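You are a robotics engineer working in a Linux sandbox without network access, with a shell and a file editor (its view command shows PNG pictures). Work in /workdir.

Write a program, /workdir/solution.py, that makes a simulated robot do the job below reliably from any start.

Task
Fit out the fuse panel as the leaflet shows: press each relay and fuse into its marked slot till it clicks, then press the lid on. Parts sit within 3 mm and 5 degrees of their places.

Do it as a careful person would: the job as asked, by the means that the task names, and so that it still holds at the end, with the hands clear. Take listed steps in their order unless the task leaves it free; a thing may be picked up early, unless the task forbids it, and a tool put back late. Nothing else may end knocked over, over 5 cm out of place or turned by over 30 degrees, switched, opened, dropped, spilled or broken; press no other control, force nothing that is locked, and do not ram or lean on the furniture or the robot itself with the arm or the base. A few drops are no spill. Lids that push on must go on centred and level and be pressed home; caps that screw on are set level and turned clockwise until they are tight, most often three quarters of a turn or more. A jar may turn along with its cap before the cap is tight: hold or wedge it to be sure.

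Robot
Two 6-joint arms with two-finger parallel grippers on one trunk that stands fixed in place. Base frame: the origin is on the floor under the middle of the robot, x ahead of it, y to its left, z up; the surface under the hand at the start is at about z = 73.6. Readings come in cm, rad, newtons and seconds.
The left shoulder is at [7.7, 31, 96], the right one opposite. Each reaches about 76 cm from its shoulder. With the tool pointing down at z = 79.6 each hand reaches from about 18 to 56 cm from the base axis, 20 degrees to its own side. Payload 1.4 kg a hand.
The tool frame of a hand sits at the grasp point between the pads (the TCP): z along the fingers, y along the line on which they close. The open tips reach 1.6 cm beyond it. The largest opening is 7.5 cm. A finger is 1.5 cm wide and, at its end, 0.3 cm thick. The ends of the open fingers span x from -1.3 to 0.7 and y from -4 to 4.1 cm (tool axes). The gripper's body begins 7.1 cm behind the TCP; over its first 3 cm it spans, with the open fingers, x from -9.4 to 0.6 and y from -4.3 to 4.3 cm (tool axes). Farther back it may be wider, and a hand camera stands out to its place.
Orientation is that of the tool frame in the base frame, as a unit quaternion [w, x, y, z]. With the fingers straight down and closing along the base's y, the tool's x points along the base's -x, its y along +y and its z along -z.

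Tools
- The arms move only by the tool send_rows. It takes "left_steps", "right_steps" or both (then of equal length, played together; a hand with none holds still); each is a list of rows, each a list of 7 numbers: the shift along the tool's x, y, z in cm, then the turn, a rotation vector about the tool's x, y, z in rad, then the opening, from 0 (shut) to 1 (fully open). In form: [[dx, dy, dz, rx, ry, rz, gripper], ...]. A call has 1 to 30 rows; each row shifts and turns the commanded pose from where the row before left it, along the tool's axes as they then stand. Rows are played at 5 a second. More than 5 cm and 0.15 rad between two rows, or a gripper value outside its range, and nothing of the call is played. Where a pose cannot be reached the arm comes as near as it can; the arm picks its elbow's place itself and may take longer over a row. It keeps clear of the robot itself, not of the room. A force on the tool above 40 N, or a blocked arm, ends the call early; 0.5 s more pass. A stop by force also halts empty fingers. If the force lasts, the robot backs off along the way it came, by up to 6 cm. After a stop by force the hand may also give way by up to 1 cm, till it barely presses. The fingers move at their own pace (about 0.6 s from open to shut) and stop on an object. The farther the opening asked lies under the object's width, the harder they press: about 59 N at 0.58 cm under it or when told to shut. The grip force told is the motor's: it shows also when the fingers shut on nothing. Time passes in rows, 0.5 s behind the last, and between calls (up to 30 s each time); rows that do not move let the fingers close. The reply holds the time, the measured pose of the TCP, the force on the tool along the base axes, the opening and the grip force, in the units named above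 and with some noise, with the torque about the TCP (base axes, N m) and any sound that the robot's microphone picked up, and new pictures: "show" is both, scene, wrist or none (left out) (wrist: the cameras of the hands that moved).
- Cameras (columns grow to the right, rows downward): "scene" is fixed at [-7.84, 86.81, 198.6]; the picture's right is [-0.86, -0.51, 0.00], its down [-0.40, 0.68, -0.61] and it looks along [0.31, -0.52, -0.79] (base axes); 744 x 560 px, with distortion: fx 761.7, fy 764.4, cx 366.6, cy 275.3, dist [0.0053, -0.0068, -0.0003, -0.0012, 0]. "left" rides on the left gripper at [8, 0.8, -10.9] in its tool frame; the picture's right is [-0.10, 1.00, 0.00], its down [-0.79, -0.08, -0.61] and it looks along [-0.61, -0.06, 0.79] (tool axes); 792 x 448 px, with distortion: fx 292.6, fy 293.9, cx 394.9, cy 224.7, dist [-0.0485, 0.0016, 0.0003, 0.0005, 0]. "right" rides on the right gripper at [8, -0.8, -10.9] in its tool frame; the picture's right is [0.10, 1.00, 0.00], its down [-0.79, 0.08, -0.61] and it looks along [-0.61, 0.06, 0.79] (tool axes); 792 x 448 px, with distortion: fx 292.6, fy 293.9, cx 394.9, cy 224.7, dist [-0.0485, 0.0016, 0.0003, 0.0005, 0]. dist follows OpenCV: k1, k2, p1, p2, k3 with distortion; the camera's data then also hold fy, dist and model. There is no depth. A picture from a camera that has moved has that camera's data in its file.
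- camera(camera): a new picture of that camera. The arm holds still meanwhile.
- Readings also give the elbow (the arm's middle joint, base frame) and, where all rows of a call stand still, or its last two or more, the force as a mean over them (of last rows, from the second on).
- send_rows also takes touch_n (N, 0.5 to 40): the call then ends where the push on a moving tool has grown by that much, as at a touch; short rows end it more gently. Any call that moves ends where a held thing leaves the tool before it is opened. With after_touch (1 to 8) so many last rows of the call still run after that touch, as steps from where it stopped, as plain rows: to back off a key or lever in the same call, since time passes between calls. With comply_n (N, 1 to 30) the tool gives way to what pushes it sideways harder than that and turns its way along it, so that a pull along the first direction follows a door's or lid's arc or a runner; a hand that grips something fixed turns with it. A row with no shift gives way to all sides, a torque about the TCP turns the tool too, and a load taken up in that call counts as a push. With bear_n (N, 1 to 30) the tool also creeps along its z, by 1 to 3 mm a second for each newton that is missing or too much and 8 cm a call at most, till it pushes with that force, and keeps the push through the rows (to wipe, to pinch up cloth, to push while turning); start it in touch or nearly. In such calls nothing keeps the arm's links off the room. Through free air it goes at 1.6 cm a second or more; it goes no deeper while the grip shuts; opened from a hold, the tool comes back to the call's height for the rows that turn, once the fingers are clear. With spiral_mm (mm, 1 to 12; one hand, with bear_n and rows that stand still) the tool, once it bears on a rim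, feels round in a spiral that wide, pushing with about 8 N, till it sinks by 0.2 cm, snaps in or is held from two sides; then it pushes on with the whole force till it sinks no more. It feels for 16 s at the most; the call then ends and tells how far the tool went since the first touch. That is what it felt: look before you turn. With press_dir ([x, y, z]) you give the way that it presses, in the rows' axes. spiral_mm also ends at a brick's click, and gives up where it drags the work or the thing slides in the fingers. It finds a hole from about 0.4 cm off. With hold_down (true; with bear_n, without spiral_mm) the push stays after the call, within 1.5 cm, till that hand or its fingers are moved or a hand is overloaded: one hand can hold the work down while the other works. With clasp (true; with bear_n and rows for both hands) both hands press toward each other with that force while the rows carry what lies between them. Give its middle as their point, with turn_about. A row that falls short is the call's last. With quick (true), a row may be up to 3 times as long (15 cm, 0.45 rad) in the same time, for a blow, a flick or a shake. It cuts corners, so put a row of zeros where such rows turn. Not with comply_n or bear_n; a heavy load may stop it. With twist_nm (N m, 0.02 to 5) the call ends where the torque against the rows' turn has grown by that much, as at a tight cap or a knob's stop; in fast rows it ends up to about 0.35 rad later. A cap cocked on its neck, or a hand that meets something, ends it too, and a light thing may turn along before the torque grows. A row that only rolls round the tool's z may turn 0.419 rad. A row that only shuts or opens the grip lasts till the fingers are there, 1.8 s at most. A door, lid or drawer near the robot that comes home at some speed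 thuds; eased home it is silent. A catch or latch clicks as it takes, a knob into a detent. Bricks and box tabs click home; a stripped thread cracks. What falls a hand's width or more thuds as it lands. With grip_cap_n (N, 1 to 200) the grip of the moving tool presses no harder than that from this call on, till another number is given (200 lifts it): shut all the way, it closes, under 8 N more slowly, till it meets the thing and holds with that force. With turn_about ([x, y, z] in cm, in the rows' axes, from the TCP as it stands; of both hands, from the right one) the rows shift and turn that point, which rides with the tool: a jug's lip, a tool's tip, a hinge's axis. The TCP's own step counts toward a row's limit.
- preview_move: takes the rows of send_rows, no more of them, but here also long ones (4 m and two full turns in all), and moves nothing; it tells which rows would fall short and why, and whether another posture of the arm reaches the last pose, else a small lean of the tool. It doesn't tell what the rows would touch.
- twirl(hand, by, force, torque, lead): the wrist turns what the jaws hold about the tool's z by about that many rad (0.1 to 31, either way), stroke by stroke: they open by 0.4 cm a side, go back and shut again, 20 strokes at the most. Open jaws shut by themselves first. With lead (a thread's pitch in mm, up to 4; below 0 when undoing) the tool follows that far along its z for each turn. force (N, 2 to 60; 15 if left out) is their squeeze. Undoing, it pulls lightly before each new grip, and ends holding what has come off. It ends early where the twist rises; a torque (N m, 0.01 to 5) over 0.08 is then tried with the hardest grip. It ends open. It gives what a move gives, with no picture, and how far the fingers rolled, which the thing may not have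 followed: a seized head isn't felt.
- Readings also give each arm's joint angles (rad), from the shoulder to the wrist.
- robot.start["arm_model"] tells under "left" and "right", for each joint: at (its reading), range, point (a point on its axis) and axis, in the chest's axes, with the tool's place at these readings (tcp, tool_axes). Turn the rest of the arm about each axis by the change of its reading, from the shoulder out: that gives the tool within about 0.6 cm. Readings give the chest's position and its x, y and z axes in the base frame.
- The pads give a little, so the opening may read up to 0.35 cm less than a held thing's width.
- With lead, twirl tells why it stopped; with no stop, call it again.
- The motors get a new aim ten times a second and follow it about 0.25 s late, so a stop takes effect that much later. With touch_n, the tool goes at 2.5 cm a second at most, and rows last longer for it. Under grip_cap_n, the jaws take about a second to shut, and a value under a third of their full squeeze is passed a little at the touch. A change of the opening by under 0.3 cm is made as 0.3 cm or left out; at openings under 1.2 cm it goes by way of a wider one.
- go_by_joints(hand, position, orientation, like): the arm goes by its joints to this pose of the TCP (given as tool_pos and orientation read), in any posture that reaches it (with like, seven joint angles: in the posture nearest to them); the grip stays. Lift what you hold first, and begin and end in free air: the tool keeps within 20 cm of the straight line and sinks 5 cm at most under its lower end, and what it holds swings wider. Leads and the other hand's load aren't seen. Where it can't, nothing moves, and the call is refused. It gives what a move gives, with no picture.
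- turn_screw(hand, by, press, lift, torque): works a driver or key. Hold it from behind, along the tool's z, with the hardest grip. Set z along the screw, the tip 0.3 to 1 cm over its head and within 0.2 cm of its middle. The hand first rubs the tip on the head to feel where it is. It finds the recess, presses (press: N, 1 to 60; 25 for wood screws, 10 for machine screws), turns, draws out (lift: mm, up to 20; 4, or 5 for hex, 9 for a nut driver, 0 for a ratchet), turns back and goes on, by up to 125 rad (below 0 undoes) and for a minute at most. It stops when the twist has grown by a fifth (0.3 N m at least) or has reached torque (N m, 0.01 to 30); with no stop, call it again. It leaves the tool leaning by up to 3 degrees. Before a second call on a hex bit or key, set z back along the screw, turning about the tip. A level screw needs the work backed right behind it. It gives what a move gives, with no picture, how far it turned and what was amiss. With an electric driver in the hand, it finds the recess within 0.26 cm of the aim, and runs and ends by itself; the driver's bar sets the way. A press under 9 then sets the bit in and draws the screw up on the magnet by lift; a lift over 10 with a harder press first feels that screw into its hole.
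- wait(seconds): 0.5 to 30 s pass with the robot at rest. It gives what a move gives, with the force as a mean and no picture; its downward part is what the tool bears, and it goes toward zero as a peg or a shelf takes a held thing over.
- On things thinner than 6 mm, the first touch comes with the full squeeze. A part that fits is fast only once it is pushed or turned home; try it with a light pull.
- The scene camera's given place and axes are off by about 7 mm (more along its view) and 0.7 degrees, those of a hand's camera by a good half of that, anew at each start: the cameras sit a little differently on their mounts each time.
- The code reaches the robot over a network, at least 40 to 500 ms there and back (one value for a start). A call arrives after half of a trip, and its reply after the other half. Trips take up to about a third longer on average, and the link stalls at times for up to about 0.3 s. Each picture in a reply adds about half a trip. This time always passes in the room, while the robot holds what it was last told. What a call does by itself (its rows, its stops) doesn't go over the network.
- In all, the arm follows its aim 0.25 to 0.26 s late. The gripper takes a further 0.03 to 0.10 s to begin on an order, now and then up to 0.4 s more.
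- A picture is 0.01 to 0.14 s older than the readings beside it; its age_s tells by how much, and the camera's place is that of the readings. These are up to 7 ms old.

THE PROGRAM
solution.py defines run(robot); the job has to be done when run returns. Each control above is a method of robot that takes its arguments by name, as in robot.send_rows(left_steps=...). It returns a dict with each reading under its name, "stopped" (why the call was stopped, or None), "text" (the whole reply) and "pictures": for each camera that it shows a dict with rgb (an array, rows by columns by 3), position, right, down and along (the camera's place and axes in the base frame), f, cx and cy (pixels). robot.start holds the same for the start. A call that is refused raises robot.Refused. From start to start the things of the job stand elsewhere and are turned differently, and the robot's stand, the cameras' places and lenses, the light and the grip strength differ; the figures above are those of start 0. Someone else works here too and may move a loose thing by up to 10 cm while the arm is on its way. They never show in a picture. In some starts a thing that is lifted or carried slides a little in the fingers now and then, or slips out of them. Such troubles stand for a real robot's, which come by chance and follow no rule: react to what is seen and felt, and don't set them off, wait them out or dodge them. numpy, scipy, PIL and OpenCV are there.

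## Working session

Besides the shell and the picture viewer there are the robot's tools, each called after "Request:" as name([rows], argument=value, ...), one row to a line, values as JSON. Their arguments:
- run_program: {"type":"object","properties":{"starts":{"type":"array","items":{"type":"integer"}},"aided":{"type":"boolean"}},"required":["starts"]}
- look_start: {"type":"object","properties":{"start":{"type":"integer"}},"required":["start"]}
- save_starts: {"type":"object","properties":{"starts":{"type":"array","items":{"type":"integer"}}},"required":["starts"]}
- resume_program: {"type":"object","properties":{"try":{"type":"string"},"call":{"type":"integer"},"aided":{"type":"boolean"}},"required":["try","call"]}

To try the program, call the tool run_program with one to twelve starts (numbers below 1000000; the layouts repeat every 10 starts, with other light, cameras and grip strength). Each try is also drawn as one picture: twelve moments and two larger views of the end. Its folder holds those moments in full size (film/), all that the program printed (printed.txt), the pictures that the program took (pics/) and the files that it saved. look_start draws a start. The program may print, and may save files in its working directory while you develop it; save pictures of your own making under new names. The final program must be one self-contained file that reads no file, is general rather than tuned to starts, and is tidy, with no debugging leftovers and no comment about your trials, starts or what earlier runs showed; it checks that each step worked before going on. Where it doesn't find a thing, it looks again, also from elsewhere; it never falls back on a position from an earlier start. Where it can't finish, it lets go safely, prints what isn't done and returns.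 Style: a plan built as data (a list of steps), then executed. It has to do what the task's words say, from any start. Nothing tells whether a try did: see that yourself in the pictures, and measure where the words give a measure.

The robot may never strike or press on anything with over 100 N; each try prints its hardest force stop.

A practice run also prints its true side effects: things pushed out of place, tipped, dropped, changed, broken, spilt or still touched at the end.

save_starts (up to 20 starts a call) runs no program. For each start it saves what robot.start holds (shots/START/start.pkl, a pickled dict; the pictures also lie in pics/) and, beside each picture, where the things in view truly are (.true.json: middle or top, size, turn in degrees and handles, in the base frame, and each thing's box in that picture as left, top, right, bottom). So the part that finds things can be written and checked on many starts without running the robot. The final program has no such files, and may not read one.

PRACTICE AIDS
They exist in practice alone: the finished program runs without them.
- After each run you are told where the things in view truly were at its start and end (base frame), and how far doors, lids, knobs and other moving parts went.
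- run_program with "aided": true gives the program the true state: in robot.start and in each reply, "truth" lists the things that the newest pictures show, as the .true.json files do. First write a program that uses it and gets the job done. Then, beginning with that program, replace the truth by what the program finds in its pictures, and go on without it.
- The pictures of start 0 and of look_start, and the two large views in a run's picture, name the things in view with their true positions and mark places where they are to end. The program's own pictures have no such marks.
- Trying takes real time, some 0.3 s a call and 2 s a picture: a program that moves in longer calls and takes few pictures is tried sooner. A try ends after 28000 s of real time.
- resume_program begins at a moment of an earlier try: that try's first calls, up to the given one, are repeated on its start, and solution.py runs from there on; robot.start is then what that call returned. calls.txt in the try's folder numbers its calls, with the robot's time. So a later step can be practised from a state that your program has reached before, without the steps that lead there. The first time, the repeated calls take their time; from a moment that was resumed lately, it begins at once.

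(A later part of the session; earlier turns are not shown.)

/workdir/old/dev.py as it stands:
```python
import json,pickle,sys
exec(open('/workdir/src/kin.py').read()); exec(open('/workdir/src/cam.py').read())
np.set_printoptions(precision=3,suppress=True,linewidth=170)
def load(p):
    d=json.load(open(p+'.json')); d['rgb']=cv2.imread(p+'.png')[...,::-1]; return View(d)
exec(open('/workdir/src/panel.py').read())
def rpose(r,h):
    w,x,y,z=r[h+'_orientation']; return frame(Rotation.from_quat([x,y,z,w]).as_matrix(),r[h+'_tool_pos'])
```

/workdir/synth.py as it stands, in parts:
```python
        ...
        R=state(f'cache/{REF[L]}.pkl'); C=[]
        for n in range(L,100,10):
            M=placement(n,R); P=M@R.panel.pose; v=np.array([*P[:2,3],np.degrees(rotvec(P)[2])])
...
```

Request:
run_program(starts=[57,14,19,20,12])

```text
start 57: the program ran to its end; ended at 115 s after 48 calls; force stops 0; side effects: none; picture: runs/038_start57/film.png
truly, at the start (base frame, cm): relay middle [54.0, -10.2, 76.1], turned 97.0 degrees; relay middle [49.1, -32.9, 76.1], turned 173.0 degrees; relay middle [47.4, -24.4, 76.1], turned 0.0 degrees; relay middle [62.6, -45.4, 76.1], turned -142.0 degrees; relay middle [53.9, 4.0, 76.1], turned -126.0 degrees; maxi fuse middle [53.4, 16.8, 75.2], turned 148.0 degrees; maxi fuse middle [53.3, 46.3, 75.2], turned -29.0 degrees; maxi fuse middle [74.5, 41.3, 75.2], turned 107.0 degrees; maxi fuse middle [41.1, 18.3, 75.2], turned 20.0 degrees; maxi fuse middle [54.6, -2.1, 75.2], turned 26.0 degrees; maxi fuse middle [69.9, 21.4, 75.2], turned 74.0 degrees; maxi fuse middle [51.0, 27.2, 75.2], turned 117.0 degrees; maxi fuse middle [69.6, 47.4, 75.2], turned 157.0 degrees; maxi fuse middle [78.3, 11.8,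 75.2], turned 62.0 degrees; maxi fuse middle [42.4, 12.7, 75.2], turned 58.0 degrees; fuse panel lid middle [79.2, -31.8, 78.2], turned -67.0 degrees
truly, at the end (base frame, cm): relay middle [54.0, -10.2, 76.1], turned 97.0 degrees; relay middle [49.1, -32.9, 76.1], turned 173.0 degrees; relay middle [47.4, -24.4, 76.1], turned 0.0 degrees; relay middle [62.6, -45.4, 76.1], turned -142.0 degrees; relay middle [53.9, 4.0, 76.1], turned -126.0 degrees; maxi fuse middle [53.4, 16.8, 75.2], turned 148.0 degrees; maxi fuse middle [53.3, 46.3, 75.2], turned -29.0 degrees; maxi fuse middle [74.5, 41.3, 75.2], turned 107.0 degrees; maxi fuse middle [41.1, 18.3, 75.2], turned 20.0 degrees; maxi fuse middle [54.6, -2.1, 75.2], turned 26.0 degrees; maxi fuse middle [69.9, 21.4, 75.2], turned 74.0 degrees; maxi fuse middle [51.0, 27.2, 75.2], turned 117.0 degrees; maxi fuse middle [69.6, 47.4, 75.2], turned 157.0 degrees; maxi fuse middle [78.3, 11.8, 75.2], turned 62.0 degrees; maxi fuse middle [42.4, 12.7, 75.2], turned 58.0 degrees; fuse panel lid middle [66.9, 1.5, 81.1], turned -81.0 degrees

start 14: the program ran to its end; ended at 193 s after 66 calls; force stops 0; side effects: none; picture: runs/038_start14/film.png
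truly, at the start (base frame, cm): relay middle [61.2, -24.4, 75.5], turned -150.0 degrees; relay middle [59.5, 5.4, 75.5], turned 91.0 degrees; relay middle [50.1, 7.2, 75.8], turned -61.0 degrees; relay middle [39.1, -12.5, 75.5], turned 53.0 degrees; relay middle [35.3, 13.0, 75.5], turned -123.0 degrees; maxi fuse middle [54.0, 46.6, 74.6], turned -128.0 degrees; maxi fuse middle [41.9, 8.2, 74.6], turned -168.0 degrees; maxi fuse middle [34.6, 19.7, 74.6], turned -11.0 degrees; maxi fuse middle [24.1, 41.0, 74.6], turned -115.0 degrees; maxi fuse middle [64.3, 28.3, 74.6], turned 4.0 degrees; maxi fuse middle [29.7, 31.6, 74.6], turned -37.0 degrees; maxi fuse middle [64.8, 56.4, 74.6], turned -52.0 degrees; maxi fuse middle [60.3, 63.2, 74.6], turned -103.0 degrees; maxi fuse middle [36.1, 34.9, 74.6], turned 113.0 degrees; maxi fuse middle [36.7, 26.8, 74.6], turned -159.0 degrees; fuse panel lid middle [76.7, -10.9, 77.6], turned -50.0 degrees
truly, at the end (base frame, cm): relay middle [61.2, -24.4, 75.5], turned -150.0 degrees; relay middle [59.5, 5.4, 75.5], turned 91.0 degrees; relay middle [50.1, 7.2, 75.8], turned -61.0 degrees; relay middle [39.1, -12.5, 75.5], turned 53.0 degrees; relay middle [35.3, 13.0, 75.5], turned -123.0 degrees; maxi fuse middle [54.0, 46.6, 74.6], turned -128.0 degrees; maxi fuse middle [41.9, 8.2, 74.6], turned -168.0 degrees; maxi fuse middle [34.6, 19.7, 74.6], turned -11.0 degrees; maxi fuse middle [64.3, 28.3, 74.6], turned 4.0 degrees; maxi fuse middle [29.7, 31.6, 74.6], turned -37.0 degrees; maxi fuse middle [64.8, 56.4, 74.6], turned -52.0 degrees; maxi fuse middle [60.3, 63.2, 74.6], turned -103.0 degrees; maxi fuse middle [36.7, 26.8, 74.6], turned -159.0 degrees; fuse panel lid middle [50.4, 23.0, 80.5], turned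 -75.0 degrees; fuse stand middle [41.3, 51.6, 75.0], turned -75.0 degrees

start 19: the program ran to its end; ended at 197 s after 69 calls; force stops 0; side effects: none; picture: runs/038_start19/film.png
truly, at the start (base frame, cm): relay middle [35.5, -18.9, 75.6], turned 26.0 degrees; relay middle [68.5, 9.4, 75.6], turned 136.0 degrees; relay middle [60.8, -19.9, 75.6], turned 13.0 degrees; relay middle [67.4, 18.1, 75.6], turned -8.0 degrees; relay middle [40.9, 0.0, 75.6], turned 15.0 degrees; maxi fuse middle [32.4, 17.8, 74.6], turned 128.0 degrees; maxi fuse middle [63.6, 25.0, 74.6], turned -169.0 degrees; maxi fuse middle [60.8, 43.4, 74.6], turned -80.0 degrees; maxi fuse middle [34.7, 24.4, 74.6], turned 99.0 degrees; maxi fuse middle [37.7, 10.3, 74.6], turned -55.0 degrees; maxi fuse middle [34.8, 32.1, 74.6], turned 153.0 degrees; maxi fuse middle [33.7, 45.8, 74.6], turned 160.0 degrees; maxi fuse middle [53.6, 52.8, 74.6], turned 19.0 degrees; maxi fuse middle [64.7, 32.5, 74.6], turned 68.0 degrees; maxi fuse middle [39.8, 19.3, 74.6], turned 39.0 degrees; fuse panel lid middle [78.8, -20.2, 77.7], turned -142.0 degrees
truly, at the end (base frame, cm): relay middle [35.5, -18.9, 75.6], turned 26.0 degrees; relay middle [68.5, 9.4, 75.6], turned 136.0 degrees; relay middle [60.8, -19.9, 75.6], turned 13.0 degrees; relay middle [67.4, 18.1, 75.6], turned -8.0 degrees; relay middle [40.9, 0.0, 75.6], turned 15.0 degrees; maxi fuse middle [32.4, 17.8, 74.6], turned 128.0 degrees; maxi fuse middle [63.6, 25.0, 74.6], turned -169.0 degrees; maxi fuse middle [60.8, 43.4, 74.6], turned -80.0 degrees; maxi fuse middle [34.7, 24.4, 74.6], turned 99.0 degrees; maxi fuse middle [37.7, 10.3, 74.6], turned -55.0 degrees; maxi fuse middle [34.8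, 32.1, 74.6], turned 153.0 degrees; maxi fuse middle [33.7, 45.8, 74.6], turned 160.0 degrees; maxi fuse middle [53.6, 52.8, 74.6], turned 19.0 degrees; maxi fuse middle [64.7, 32.5, 74.6], turned 68.0 degrees; fuse panel lid middle [53.2, 14.0, 80.5], turned -79.0 degrees; fuse stand middle [45.9, 43.1, 75.1], turned -79.0 degrees

start 20: the program ran to its end; ended at 91 s after 36 calls; force stops 0; side effects: none; picture: runs/038_start20/film.png
truly, at the start (base frame, cm): relay middle [39.7, -37.4, 76.2], turned 27.0 degrees; relay middle [57.3, -38.9, 76.2], turned 147.0 degrees; relay middle [35.1, -19.0, 76.2], turned 5.0 degrees; relay middle [36.6, -58.9, 76.2], turned 79.0 degrees; relay middle [28.4, -37.3, 76.2], turned 34.0 degrees; maxi fuse middle [35.6, 13.7, 75.2], turned -39.0 degrees; maxi fuse middle [65.3, -20.5, 75.2], turned 76.0 degrees; maxi fuse middle [38.3, 21.3, 75.2], turned 20.0 degrees; maxi fuse middle [57.6, 9.0, 75.2], turned 12.0 degrees; maxi fuse middle [33.3, 8.0, 75.2], turned 89.0 degrees; maxi fuse middle [64.8, 3.6, 75.2], turned 125.0 degrees; maxi fuse middle [67.3, -4.5, 75.2], turned -127.0 degrees; maxi fuse middle [35.6, -8.5, 75.2], turned 99.0 degrees; maxi fuse middle [58.9, 23.2, 75.2], turned 10.0 degrees; maxi fuse middle [40.4, 28.1, 75.2], turned 60.0 degrees; fuse panel lid middle [74.1, -56.0, 78.3], turned 52.0 degrees
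truly, at the end (base frame, cm): relay middle [39.7, -37.4, 76.2], turned 27.0 degrees; relay middle [57.3, -38.9, 76.2], turned 147.0 degrees; relay middle [35.1, -19.0, 76.2], turned 5.0 degrees; relay middle [36.6, -58.9, 76.2], turned 79.0 degrees; relay middle [28.4, -37.3, 76.2], turned 34.0 degrees; maxi fuse middle [35.6, 13.7, 75.2], turned -39.0 degrees; maxi fuse middle [65.3, -20.5, 75.2], turned 76.0 degrees; maxi fuse middle [38.3, 21.3, 75.2], turned 20.0 degrees; maxi fuse middle [57.6, 9.0, 75.2], turned 12.0 degrees; maxi fuse middle [33.3, 8.0, 75.2], turned 89.0 degrees; maxi fuse middle [64.8, 3.6, 75.2], turned 125.0 degrees; maxi fuse middle [67.3, -4.5, 75.2], turned -127.0 degrees; maxi fuse middle [35.6, -8.5, 75.2], turned 99.0 degrees; maxi fuse middle [58.9, 23.2, 75.2], turned 10.0 degrees; maxi fuse middle [40.4, 28.1, 75.2], turned 60.0 degrees; fuse panel lid middle [53.2, -17.1, 81.1], turned 96.0 degrees

start 12: the program ran to its end; ended at 108 s after 38 calls; force stops 0; side effects: none; picture: runs/038_start12/film.png
truly, at the start (base frame, cm): relay middle [45.0, -19.6, 76.4], turned -12.0 degrees; relay middle [63.4, -12.4, 76.6], turned -88.0 degrees; relay middle [46.3, -29.2, 76.4], turned -85.0 degrees; relay middle [50.6, 3.6, 76.4], turned 49.0 degrees; relay middle [47.3, -3.3, 76.4], turned -63.0 degrees; maxi fuse middle [82.2, -4.0, 75.4], turned -4.0 degrees; maxi fuse middle [69.7, 19.4, 75.4], turned 167.0 degrees; maxi fuse middle [85.7, 32.3, 75.4], turned -97.0 degrees; maxi fuse middle [76.1, 27.5, 75.4], turned 154.0 degrees; maxi fuse middle [52.7, 11.6, 75.4], turned 102.0 degrees; maxi fuse middle [41.7, 10.3, 75.4], turned 3.0 degrees; maxi fuse middle [78.4, 14.1, 75.4], turned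 -16.0 degrees; maxi fuse middle [56.0, 19.4, 75.4], turned 96.0 degrees; maxi fuse middle [76.0, 22.1, 75.4], turned 175.0 degrees; maxi fuse middle [41.9, 44.1, 75.4], turned -27.0 degrees; fuse panel lid middle [79.0, -29.8, 78.5], turned 96.0 degrees
truly, at the end (base frame, cm): relay middle [45.0, -19.6, 76.4], turned -12.0 degrees; relay middle [63.4, -12.4, 76.6], turned -88.0 degrees; relay middle [46.3, -29.2, 76.4], turned -85.0 degrees; relay middle [50.6, 3.6, 76.4], turned 49.0 degrees; relay middle [47.3, -3.3, 76.4], turned -63.0 degrees; maxi fuse middle [82.2, -4.0, 75.4], turned -4.0 degrees; maxi fuse middle [69.7, 19.4, 75.4], turned 167.0 degrees; maxi fuse middle [85.7, 32.3, 75.4], turned -97.0 degrees; maxi fuse middle [76.1, 27.5, 75.4], turned 154.0 degrees; maxi fuse middle [52.7, 11.6, 75.4], turned 102.0 degrees; maxi fuse middle [41.7, 10.3, 75.4], turned 3.0 degrees; maxi fuse middle [78.4, 14.1, 75.4], turned -16.0 degrees; maxi fuse middle [56.0, 19.4, 75.4], turned 96.0 degrees; maxi fuse middle [76.0, 22.1, 75.4], turned 175.0 degrees; maxi fuse middle [41.9, 44.1, 75.4], turned -27.0 degrees; fuse panel lid middle [66.2, 2.5, 81.3], turned 92.0 degrees
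```

```bash
cd /workdir && for s in 57 14 19 20 12; do echo == $s; grep -E "MOVE|SETBACK|NOT DONE|heard|spot" runs/038_start$s/log.txt | cut -c1-130; done
```

```text
== 57
[0 0s] MOVE tug lid right 4.8 lean 64 64  [ 78.84 -31.68  77.35] [ 75.66 -34.87  77.35] rest 0
[15 44s]   spot lid [0.68 1.22 0.04] [ 75.4  -34.75  77.35] 0
[15 44s] MOVE carry lid right 6.9 lean 57 57  [ 75.4  -34.75  77.35] [ 48.   -50.    77.35] rest 0
[28 70s] MOVE fit lid right 3.6 lean 61 61  [ 47.61 -49.91  77.35] [66.95  1.53 80.15] rest 0
[43 103s]   !! None ['heard: snap']
== 14
[4 13s]   spot 30 A [0.86 2.09 0.28] [64.4  55.86 74.77] 0
[4 13s]   spot 30 A [0.62 1.07 0.08] [57.48 61.27 75.77] 1
[4 13s]   spot 30 A [0.58 0.71 0.01] [57.44 62.84 75.77] 1
[4 13s]   spot 30 A [0.58 0.86 0.  ] [62.68 55.57 75.77] 1
[4 13s]   spot 30 A [0.61 1.07 0.  ] [63.21 55.31 75.37] 2
[4 13s]   spot 30 A [0.6  1.32 0.  ] [64.28 55.85 75.37] 2
[4 13s]   spot 30 A [0.56 0.85 0.  ] [57.92 62.7  75.37] 2
[9 32s]   spot MAIN [0.7  1.73 0.18] [49.81  6.58 75.72] 0
[9 32s]   spot MAIN [0.7  1.63 0.06] [49.81  6.58 75.72] 1
[9 32s]   spot MAIN [0.72 1.55 0.  ] [49.79  6.72 75.62] 2
[9 32s]   spot MAIN [0.41 0.79 0.  ] [54.94 10.1  75.62] 2
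[9 32s]   spot MAIN [0.48 0.8  0.  ] [52.02  9.23 75.62] 2
[9 32s]   spot MAIN [0.64 1.12 0.  ] [49.62  6.36 76.82] 3
[9 32s]   spot MAIN [0.32 0.51 0.  ] [57.66 10.44 76.82] 3
[9 32s] MOVE tug lid right 2.5 lean 68 68  [ 76.41 -10.9   76.82] [ 67.75 -15.9   76.82] rest 0
[11 40s] SETBACK the lid is not where it was
[15 62s]   spot lid [0.74 1.31 0.04] [ 76.37 -10.98  76.82] 0
[15 62s] MOVE tug lid right 2.5 lean 68 68  [ 76.37 -10.98  76.82] [ 67.71 -15.98  76.82] rest 0
[30 112s]   spot lid [0.79 1.13 0.06] [ 67.33 -16.19  76.82] 0
[30 112s] MOVE carry lid right 3.0 lean 53 53  [ 67.33 -16.19  76.82] [ 40.   -28.    76.82] rest 0
[43 139s] MOVE fit lid left 0.7 lean 53 53  [ 39.87 -27.87  76.82] [50.44 22.98 79.62] rest 0
[61 182s]   !! None ['heard: snap']
== 19
[4 15s]   spot MAIN [0.77 1.91 0.28] [ 60.18 -20.12  75.77] 0
[4 15s]   spot MAIN [0.77 1.71 0.04] [ 60.18 -20.12  75.77] 1
[4 15s]   spot MAIN [0.79 1.76 0.  ] [ 60.27 -20.16  75.67] 2
[4 15s]   spot MAIN [0.65 0.86 0.  ] [ 59.71 -19.97  76.87] 3
[8 34s]   spot PUMP [0.9  1.92 0.16] [66.91 18.01 75.77] 0
[8 34s]   spot PUMP [0.9  1.81 0.03] [66.91 18.01 75.77] 1
[8 34s]   spot PUMP [0.88 1.63 0.  ] [67.   18.05 75.67] 2
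[8 34s]   spot PUMP [0.73 1.16 0.  ] [66.46 18.11 76.87] 3
[8 34s] MOVE tug lid right 3.2 lean 68 68 X [ 78.52 -20.12  76.87] [ 68.62 -30.02  76.87] rest 0
[23 90s]   spot lid [0.74 1.4  0.06] [ 67.54 -30.57  76.87] 0
[23 90s] MOVE carry lid right 4.4 lean 53 53 X [ 67.54 -30.57  76.87] [ 54.   -38.    76.87] rest 0
[36 118s] MOVE fit lid right 2.2 lean 57 57  [ 53.67 -38.02  76.87] [53.24 13.89 79.67] rest 0
[50 151s] MOVE fit lid right 2.2 lean 57 57  [ 53.73 -37.49  76.87] [53.24 13.89 79.67] rest 0
[64 185s]   !! None ['heard: snap']
== 20
[0 0s] MOVE tug lid right 2.4 lean 68 68  [ 73.85 -56.04  77.4 ] [ 66.85 -56.04  77.4 ] rest 0
[14 40s]   spot lid [0.75 1.22 0.05] [ 66.84 -56.11  77.4 ] 0
[14 40s] MOVE fit lid right 0.7 lean 53 53  [ 66.84 -56.11  77.4 ] [ 53.14 -17.13  80.2 ] rest 0
[31 80s]   !! None ['heard: snap']
== 12
[5 19s]   spot 50 A [0.81 1.76 0.07] [85.11 32.45 75.46] 0
[5 19s]   spot 50 A [0.64 0.96 0.01] [73.29 22.55 76.46] 1
[5 19s]   spot 50 A [0.62 0.87 0.01] [82.68 32.28 76.46] 1
[5 19s]   spot 50 A [0.55 0.86 0.01] [82.71 33.42 76.46] 1
[5 19s]   spot 50 A [0.63 0.9  0.  ] [73.96 22.87 76.06] 2
[5 19s]   spot 50 A [0.57 0.84 0.  ] [83.4  32.85 76.06] 2
[5 19s]   spot 50 A [0.62 0.9  0.  ] [83.93 31.67 76.06] 2
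[5 19s] MOVE tug lid right 2.2 lean 64 64  [ 78.63 -29.67  77.51] [ 71.87 -31.48  77.51] rest 0
[18 61s]   spot lid [0.79 1.19 0.06] [ 71.24 -31.35  77.51] 0
[18 61s] MOVE fit lid right 4.2 lean 61 61  [ 71.24 -31.35  77.51] [66.34  2.5  80.31] rest 0
[33 95s]   !! None ['heard: snap']
```

```bash
cd /workdir; rm -rf old/src_ctx12 && cp -r src old/src_ctx12
```

```text
(no output)
```

Request:
save_starts(starts=[200,201,202,203,204,205,206,207,208,209,210,211,212,213,214,215,216,217,218,219])

```text
shots/200: start.pkl, pics/000_scene.true.json, pics/000_right.true.json, pics/000_left.true.json
shots/201: start.pkl, pics/000_scene.true.json, pics/000_right.true.json, pics/000_left.true.json
shots/202: start.pkl, pics/000_scene.true.json, pics/000_right.true.json, pics/000_left.true.json
shots/203: start.pkl, pics/000_scene.true.json, pics/000_right.true.json, pics/000_left.true.json
shots/204: start.pkl, pics/000_scene.true.json, pics/000_right.true.json, pics/000_left.true.json
shots/205: start.pkl, pics/000_scene.true.json, pics/000_right.true.json, pics/000_left.true.json
shots/206: start.pkl, pics/000_scene.true.json, pics/000_right.true.json, pics/000_left.true.json
shots/207: start.pkl, pics/000_scene.true.json, pics/000_right.true.json, pics/000_left.true.json
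shots/208: start.pkl, pics/000_scene.true.json, pics/000_right.true.json, pics/000_left.true.json
shots/209: start.pkl, pics/000_scene.true.json, pics/000_right.true.json, pics/000_left.true.json
shots/210: start.pkl, pics/000_scene.true.json, pics/000_right.true.json, pics/000_left.true.json
shots/211: start.pkl, pics/000_scene.true.json, pics/000_right.true.json, pics/000_left.true.json
shots/212: start.pkl, pics/000_scene.true.json, pics/000_right.true.json, pics/000_left.true.json
shots/213: start.pkl, pics/000_scene.true.json, pics/000_right.true.json, pics/000_left.true.json
shots/214: start.pkl, pics/000_scene.true.json, pics/000_right.true.json, pics/000_left.true.json
shots/215: start.pkl, pics/000_scene.true.json, pics/000_right.true.json, pics/000_left.true.json
shots/216: start.pkl, pics/000_scene.true.json, pics/000_right.true.json, pics/000_left.true.json
shots/217: start.pkl, pics/000_scene.true.json, pics/000_right.true.json, pics/000_left.true.json
shots/218: start.pkl, pics/000_scene.true.json, pics/000_right.true.json, pics/000_left.true.json
shots/219: start.pkl, pics/000_scene.true.json, pics/000_right.true.json, pics/000_left.true.json
```

Request:
save_starts(starts=[220,221,222,223,224,225,226,227,228,229,230,231,232,233,234,235,236,237,238,239])

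```text
shots/220: start.pkl, pics/000_scene.true.json, pics/000_right.true.json, pics/000_left.true.json
shots/221: start.pkl, pics/000_scene.true.json, pics/000_right.true.json, pics/000_left.true.json
shots/222: start.pkl, pics/000_scene.true.json, pics/000_right.true.json, pics/000_left.true.json
shots/223: start.pkl, pics/000_scene.true.json, pics/000_right.true.json, pics/000_left.true.json
shots/224: start.pkl, pics/000_scene.true.json, pics/000_right.true.json, pics/000_left.true.json
shots/225: start.pkl, pics/000_scene.true.json, pics/000_right.true.json, pics/000_left.true.json
shots/226: start.pkl, pics/000_scene.true.json, pics/000_right.true.json, pics/000_left.true.json
shots/227: start.pkl, pics/000_scene.true.json, pics/000_right.true.json, pics/000_left.true.json
shots/228: start.pkl, pics/000_scene.true.json, pics/000_right.true.json, pics/000_left.true.json
shots/229: start.pkl, pics/000_scene.true.json, pics/000_right.true.json, pics/000_left.true.json
shots/230: start.pkl, pics/000_scene.true.json, pics/000_right.true.json, pics/000_left.true.json
shots/231: start.pkl, pics/000_scene.true.json, pics/000_right.true.json, pics/000_left.true.json
shots/232: start.pkl, pics/000_scene.true.json, pics/000_right.true.json, pics/000_left.true.json
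shots/233: start.pkl, pics/000_scene.true.json, pics/000_right.true.json, pics/000_left.true.json
shots/234: start.pkl, pics/000_scene.true.json, pics/000_right.true.json, pics/000_left.true.json
shots/235: start.pkl, pics/000_scene.true.json, pics/000_right.true.json, pics/000_left.true.json
shots/236: start.pkl, pics/000_scene.true.json, pics/000_right.true.json, pics/000_left.true.json
shots/237: start.pkl, pics/000_scene.true.json, pics/000_right.true.json, pics/000_left.true.json
shots/238: start.pkl, pics/000_scene.true.json, pics/000_right.true.json, pics/000_left.true.json
shots/239: start.pkl, pics/000_scene.true.json, pics/000_right.true.json, pics/000_left.true.json
```

Request:
save_starts(starts=[240,241,242,243,244,245,246,247,248,249,250,251,252,253,254,255,256,257,258,259])

```text
shots/240: start.pkl, pics/000_scene.true.json, pics/000_right.true.json, pics/000_left.true.json
shots/241: start.pkl, pics/000_scene.true.json, pics/000_right.true.json, pics/000_left.true.json
shots/242: start.pkl, pics/000_scene.true.json, pics/000_right.true.json, pics/000_left.true.json
shots/243: start.pkl, pics/000_scene.true.json, pics/000_right.true.json, pics/000_left.true.json
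shots/244: start.pkl, pics/000_scene.true.json, pics/000_right.true.json, pics/000_left.true.json
shots/245: start.pkl, pics/000_scene.true.json, pics/000_right.true.json, pics/000_left.true.json
shots/246: start.pkl, pics/000_scene.true.json, pics/000_right.true.json, pics/000_left.true.json
shots/247: start.pkl, pics/000_scene.true.json, pics/000_right.true.json, pics/000_left.true.json
shots/248: start.pkl, pics/000_scene.true.json, pics/000_right.true.json, pics/000_left.true.json
shots/249: start.pkl, pics/000_scene.true.json, pics/000_right.true.json, pics/000_left.true.json
shots/250: start.pkl, pics/000_scene.true.json, pics/000_right.true.json, pics/000_left.true.json
shots/251: start.pkl, pics/000_scene.true.json, pics/000_right.true.json, pics/000_left.true.json
shots/252: start.pkl, pics/000_scene.true.json, pics/000_right.true.json, pics/000_left.true.json
shots/253: start.pkl, pics/000_scene.true.json, pics/000_right.true.json, pics/000_left.true.json
shots/254: start.pkl, pics/000_scene.true.json, pics/000_right.true.json, pics/000_left.true.json
shots/255: start.pkl, pics/000_scene.true.json, pics/000_right.true.json, pics/000_left.true.json
shots/256: start.pkl, pics/000_scene.true.json, pics/000_right.true.json, pics/000_left.true.json
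shots/257: start.pkl, pics/000_scene.true.json, pics/000_right.true.json, pics/000_left.true.json
shots/258: start.pkl, pics/000_scene.true.json, pics/000_right.true.json, pics/000_left.true.json
shots/259: start.pkl, pics/000_scene.true.json, pics/000_right.true.json, pics/000_left.true.json
```

```bash
cd /workdir && sed -i 's/for n in range(L,100,10):/for n in [*range(L,100,10),*range(200+L,260,10)]:/' synth.py && timeout 500 python3 synth.py
```

```text
0x12 [51  8  6] [57, 59, 63] | 20x3 [ 53 -17   6] [61, 65, 66] | 80x1 [ 54 -47 -39] [72, 75, 80]
1x3 [ 52 -35 -55] [78, 80, 88] | 11x13 [ 52 -12 -10] [65, 67, 71]
2x11 [51  2  2] [60, 64, 66] | 12x3 [66  2  2] [74, 79, 80] | 242x2 [ 52 -23   2] [62, 62, 69]
3x10 [ 49 -11 -10] [62, 65, 65] | 43x3 [ 54  -7 -10] [69, 69, 69] | 83x3 [ 51 -27 -10] [63, 64, 72]
4x4 [33 56 60] [60, 61, 68] | 14x5 [50 23 15] [59, 63, 64] | 64x7 [47 17 15] [57, 58, 58]
5x9 [50 -4 -1] [58, 61, 62] | 15x3 [55 11 -1] [61, 68, 68] | 45x4 [ 55 -19  -1] [63, 66, 69]
6x12 [ 51 -21  -7] [63, 63, 71] | 16x4 [55  9 -8] [65, 66, 70]
7x13 [51  4  9] [52, 55, 59] | 57x3 [67  1  9] [66, 70, 75]
8x1 [67 -2 -2] [78, 81, 82] | 18x14 [52 -6 -2] [65, 66, 68] | 28x1 [67  8 -2] [78, 81, 81]
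9x11 [49  8 11] [55, 60, 65] | 19x3 [53 14 11] [59, 62, 66] | 79x2 [ 36 -44 -34] [53, 56, 59]
```

```bash
cd /workdir && ls && cat build.py && wc -l src/* && ls runs | tail -8
```

```text
brief.py
build.py
cache
calls.py
dev.py
drags.py
ed.py
ex20.py
ex30.py
ex31.py
ex7.py
ex8.py
ex9.py
fits.py
lg.sh
miss.py
mont.py
old
pairs.py
pale.py
pics
plan_view.py
reach.py
restock.py
runs
shots
show.py
solution.py
src
start0
stock.py
synth.py
t1.py
t10.py
t11.py
t12.py
t13.py
t2.py
t3.py
t4.py
t5.py
t6.py
t8.py
t9.py
touch.py
tr.py
v
why.py
import sys,glob
files=[f for f in sorted(glob.glob('/workdir/src/[0-9]*.py'))]+[a for a in sys.argv[1:] if a.endswith('.py')]
parts=[open(f).read().strip('\n') for f in files]
if 'dev' in sys.argv: parts+=['OPT = '+repr(dict(a.split('=') for a in sys.argv if '=' in a)),open('/workdir/src/zz_dev.py').read()]
s='\n\n\n'.join(parts)+'\n'
compile(s,'solution.py','exec'); open('/workdir/solution.py','w').write(s); print(len(s.splitlines()),'lines')
   117 src/10_geometry.py
    80 src/20_things.py
   274 src/30_arm.py
    74 src/40_views.py
   153 src/50_panel.py
   144 src/60_bench.py
   156 src/70_spotting.py
    86 src/80_moving.py
   198 src/82_looking.py
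   150 src/84_finding.py
   291 src/86_planning.py
   166 src/90_handling.py
   115 src/94_fitting.py
   210 src/99_run.py
   120 src/zz_dev.py
  2334 total
037_start20
037_start57
037_start8
038_start12
038_start14
038_start19
038_start20
038_start57
```

```bash
cd /workdir && rm -f STOP && python3 build.py dev setbacks=40 cap=5000 && cat src/zz_dev.py | head -130
```

```text
2366 lines
# ---- DEV
cv2.setNumThreads(1)
import pickle, time, traceback, functools, os, glob, io
np.set_printoptions(precision=2, suppress=True, linewidth=220)
LOGF = open('log.txt', 'w')
CALLS = []; VIEWS = []; MOVES = []; W = None; TRUTH = {}; QUIET = []; SETBACKS = []
DEG = np.array([1, 1, 1, 57.3, 57.3, 57.3])
def log(*a): print(f'[{len(CALLS)} {CALLS[-1][1].get("clock", 0) if CALLS else 0:.0f}s]', *a, file=LOGF, flush=True)
class Spy:
    def __init__(s, robot): s.r = robot; s.start = robot.start; s.Refused = robot.Refused
    def send_rows(s, **kw): return s.note(kw, s.r.send_rows(**kw))
    def go_by_joints(s, **kw): return s.note(kw, s.r.go_by_joints(**kw))
    def note(s, kw, r):
        CALLS.append((kw, {k: v for k, v in r.items() if k not in ('pictures', 'text')}))
        extra = [l for l in r['text'].split('\n') if not l.startswith(('left_', 'right_', 'chest', 'clock', 'left joints', 'right joints', 'stops so far'))]
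        if r['stopped'] or extra: log('  !!', r['stopped'], extra)
        if os.path.exists('/workdir/STOP') or r['clock'] > s.start['clock'] + float(OPT.get('cap', 2400)) or len(SETBACKS) > int(OPT.get('setbacks', 20)): raise KeyboardInterrupt
        return r
    def __getattr__(s, n): return getattr(s.r, n)
def hook(cls, name, pre=False):
    def deco(f):
        old = globals()[name] if cls is None else getattr(cls, name)
        def safe(*a, **k):
            try: f(*a, **k)
            except Exception: log('hook', traceback.format_exc())
        @functools.wraps(old)
        def new(*a, **k):
            if pre: safe(*a, **k)
            r = old(*a, **k)
            if not pre: safe(r, *a, **k)
            return r
        if cls is None: globals()[name] = new
        else: setattr(cls, name, new)
    return deco
after = hook
def before(cls, name): return hook(cls, name, True)
Thing.rest = property(lambda s: np.argmax(s.shape.rests[:, 2, :3] @ s.pose[2, :3]))
SHAPES = [PANEL, FUSE, RELAY, LID, *STANDS]
def lean_of(T): return round(np.degrees(np.arctan2(-T[2, 0], -T[2, 2])))
def true_near(p):
    T = [t for t in CALLS[-1][1].get('truth', []) if t['name'] in ('relay', 'maxi fuse', 'fuse panel lid')]
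    t = min(T, key=lambda t: length(np.array(t['centre']) - p), default=None)
    return t and (t['centre'], t['yaw'], t['tilt'])
@after(View, '__init__')
def _(r, v, picture, arm):
    v.call = len(CALLS)
    v.rec = dict(call=v.call, arm=arm.name, trail=v.trail, width=v.width, errors=arm.errors.copy(), load=arm.load and arm.load.kind, hold=arm.hold, snaps=[],
                 things=W and [(t.kind, SHAPES.index(t.shape), t.pose, t.seated) for t in W.bench.things])
    VIEWS.append(v.rec)
@after(None, 'snap')
def _(r, view, shape, guess, spread, reach=.45, held=False):
    if not W.views and not QUIET:
        view.rec['snaps'].append((next(i for i, s in enumerate(SHAPES) if any((b == shape).all() for b in s.boxes)), guess, spread, reach, held, *r))
        log('    snap', view.call, 'held' * held, difference(guess, r[0]) * DEG, f'{r[1]:.2f}')
@after(Arm, 'play')
def _(r, arm, commands, **k): MOVES.append((len(CALLS), arm.name, np.array(commands), arm.joints))
@after(Observer, 'take_in')
def _(r, s, *a):
    off = np.array([difference(s.panel.pose, v.pose @ v.sighting[0]) for v in s.views if v.sighting]) * DEG
    log('calib', [sum(v.arm is a and bool(v.sighting) for v in s.views) for a in s.arms], s.panel.place, np.degrees(rotvec(s.panel.pose)[2:]), 'rms', np.sqrt((off ** 2).mean(0)))
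@after(Finder, 'spot')
def _(r, s, t, *a, **k):
    QUIET.clear(); r.colour > .3 and log('  spot', t.kind, np.array([r.colour, r.overall, r.clarity]), r.pose[:3, 3], Thing('', t.shape, r.pose).rest)
@before(Finder, 'spot')
def _(*a): QUIET.append(1)
@before(Worker, 'make')
def _(s, m):
    if m.thing: log('MOVE', m.action, m.thing.kind, m.arm.name, f'{m.cost:.1f}', 'lean', lean_of(m.thing.pose @ m.grasp), lean_of(m.goal @ m.grasp), 'X' * int(abs(m.grasp[1, 1]) < .5), m.thing.place, m.goal[:3, 3], 'rest', m.thing.rest)
@after(Handler, 'settle')
def _(r, s, arm, pose, *a): log('    settled', difference(pose, arm.pose) * DEG)
@after(Handler, 'pick')
def _(r, s, m): log('  picked', m.arm.width, difference(inverse(m.grasp), m.arm.hold) * DEG)
@after(Fitter, 'seen_seat')
def _(r, s, arm, view, seat): log('  seat', difference(seat, r) * DEG)
@after(Fitter, 'rub')
def _(r, s, arm, seat, *sh): log('  rub', difference(seat, r)[:2], true_near(seat[:3, 3]))
@after(Fitter, 'bear_down')
def _(r, s, arm, seat, force): log('  bear', force, f'{r:.2f}', difference(seat, arm.pose @ arm.hold) * DEG, arm.reply[arm.name + '_wrist_force'], true_near(seat[:3, 3]))
@after(Imprint, 'slide')
def _(r, s, view):
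    view.rec['imprint'] = s.pivot
    if r is not None: log('  SLID', apply(r, s.pivot) - s.pivot, np.degrees(rotvec(r))[1:2])
@after(Setback, '__init__')
def _(r, e, *a): log('SETBACK', *a); SETBACKS.append(a)
NAMED = dict(PANEL=PANEL, FUSE=FUSE, RELAY=RELAY, LID=LID, S0=STANDS[0], S1=STANDS[1], **{k: v for k, v in globals().items() if isinstance(v, type) and v.__module__ == Arm.__module__})
class Saver(pickle.Pickler):
    def persistent_id(s, o):
        if isinstance(o, Spy): return 'robot'
        if isinstance(o, PanelPrint): return 'marks'
        if isinstance(o, (type, Shape)): return next((k for k, v in NAMED.items() if v is o), None)
class Loader(pickle.Unpickler):
    def persistent_load(s, k): return PanelPrint(LEAFLET) if k == 'marks' else NAMED[k]
def dump(robot): pickle.dump(dict(start=robot.start, calls=CALLS, views=VIEWS, moves=MOVES), open('log.pkl', 'wb'))
def run(robot):
    global W
    t = time.time(); NAMED['robot'] = spy = Spy(robot); first = 0
    cache = f"/workdir/cache/{os.getcwd().split('start')[-1]}.pkl"
    try:
        if OPT.get('state') or (OPT.get('cache') and os.path.exists(cache)):
            first, W = Loader(open(OPT.get('state') or cache, 'rb')).load()
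            if not OPT.get('state'):
                for a in W.arms: a.joints = a.command = a.kin.rest; a.take(robot.start); a.opening = FULL_OPENING
            if OPT.get('fresh'):
                for a in W.arms: a.take(robot.start); a.command = a.joints; a.opening = min(a.width, 7.5); a.anchor()
        else: W = Worker(spy)
        def wrap(i, step):
            def act(w, *a):
                if i >= 4: Saver(open(f'state{i}_{len(CALLS)}.pkl', 'wb')).dump((i, W)); dump(robot)
                log('STEP', i, step.title)
                try: getattr(W, step.action.__name__)(*a)
                except Setback as e: log('NOT DONE', step.title, e); raise
                if i == 3: Saver(open(cache, 'wb')).dump((4, W))
            return Step(step.stage, step.title, act, step.arguments, step.always)
        ex = 'experiment' in globals()
        plan = [wrap(i, s) for i, s in enumerate(PLAN) if i >= first and (i < 4 or not ex and i in eval(OPT.get('steps', 'range(99)')))]
        for step, reason in execute(W, plan).items(): print(f"Not done: {step.title} ({reason}).")
        if ex: experiment(W)
    except BaseException: log(traceback.format_exc()); print(traceback.format_exc()[-400:])
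    log('END real', round(time.time() - t), 'cpu', round(time.process_time()), 'MB', __import__('resource').getrusage(0).ru_maxrss >> 10)
    dump(robot)
```

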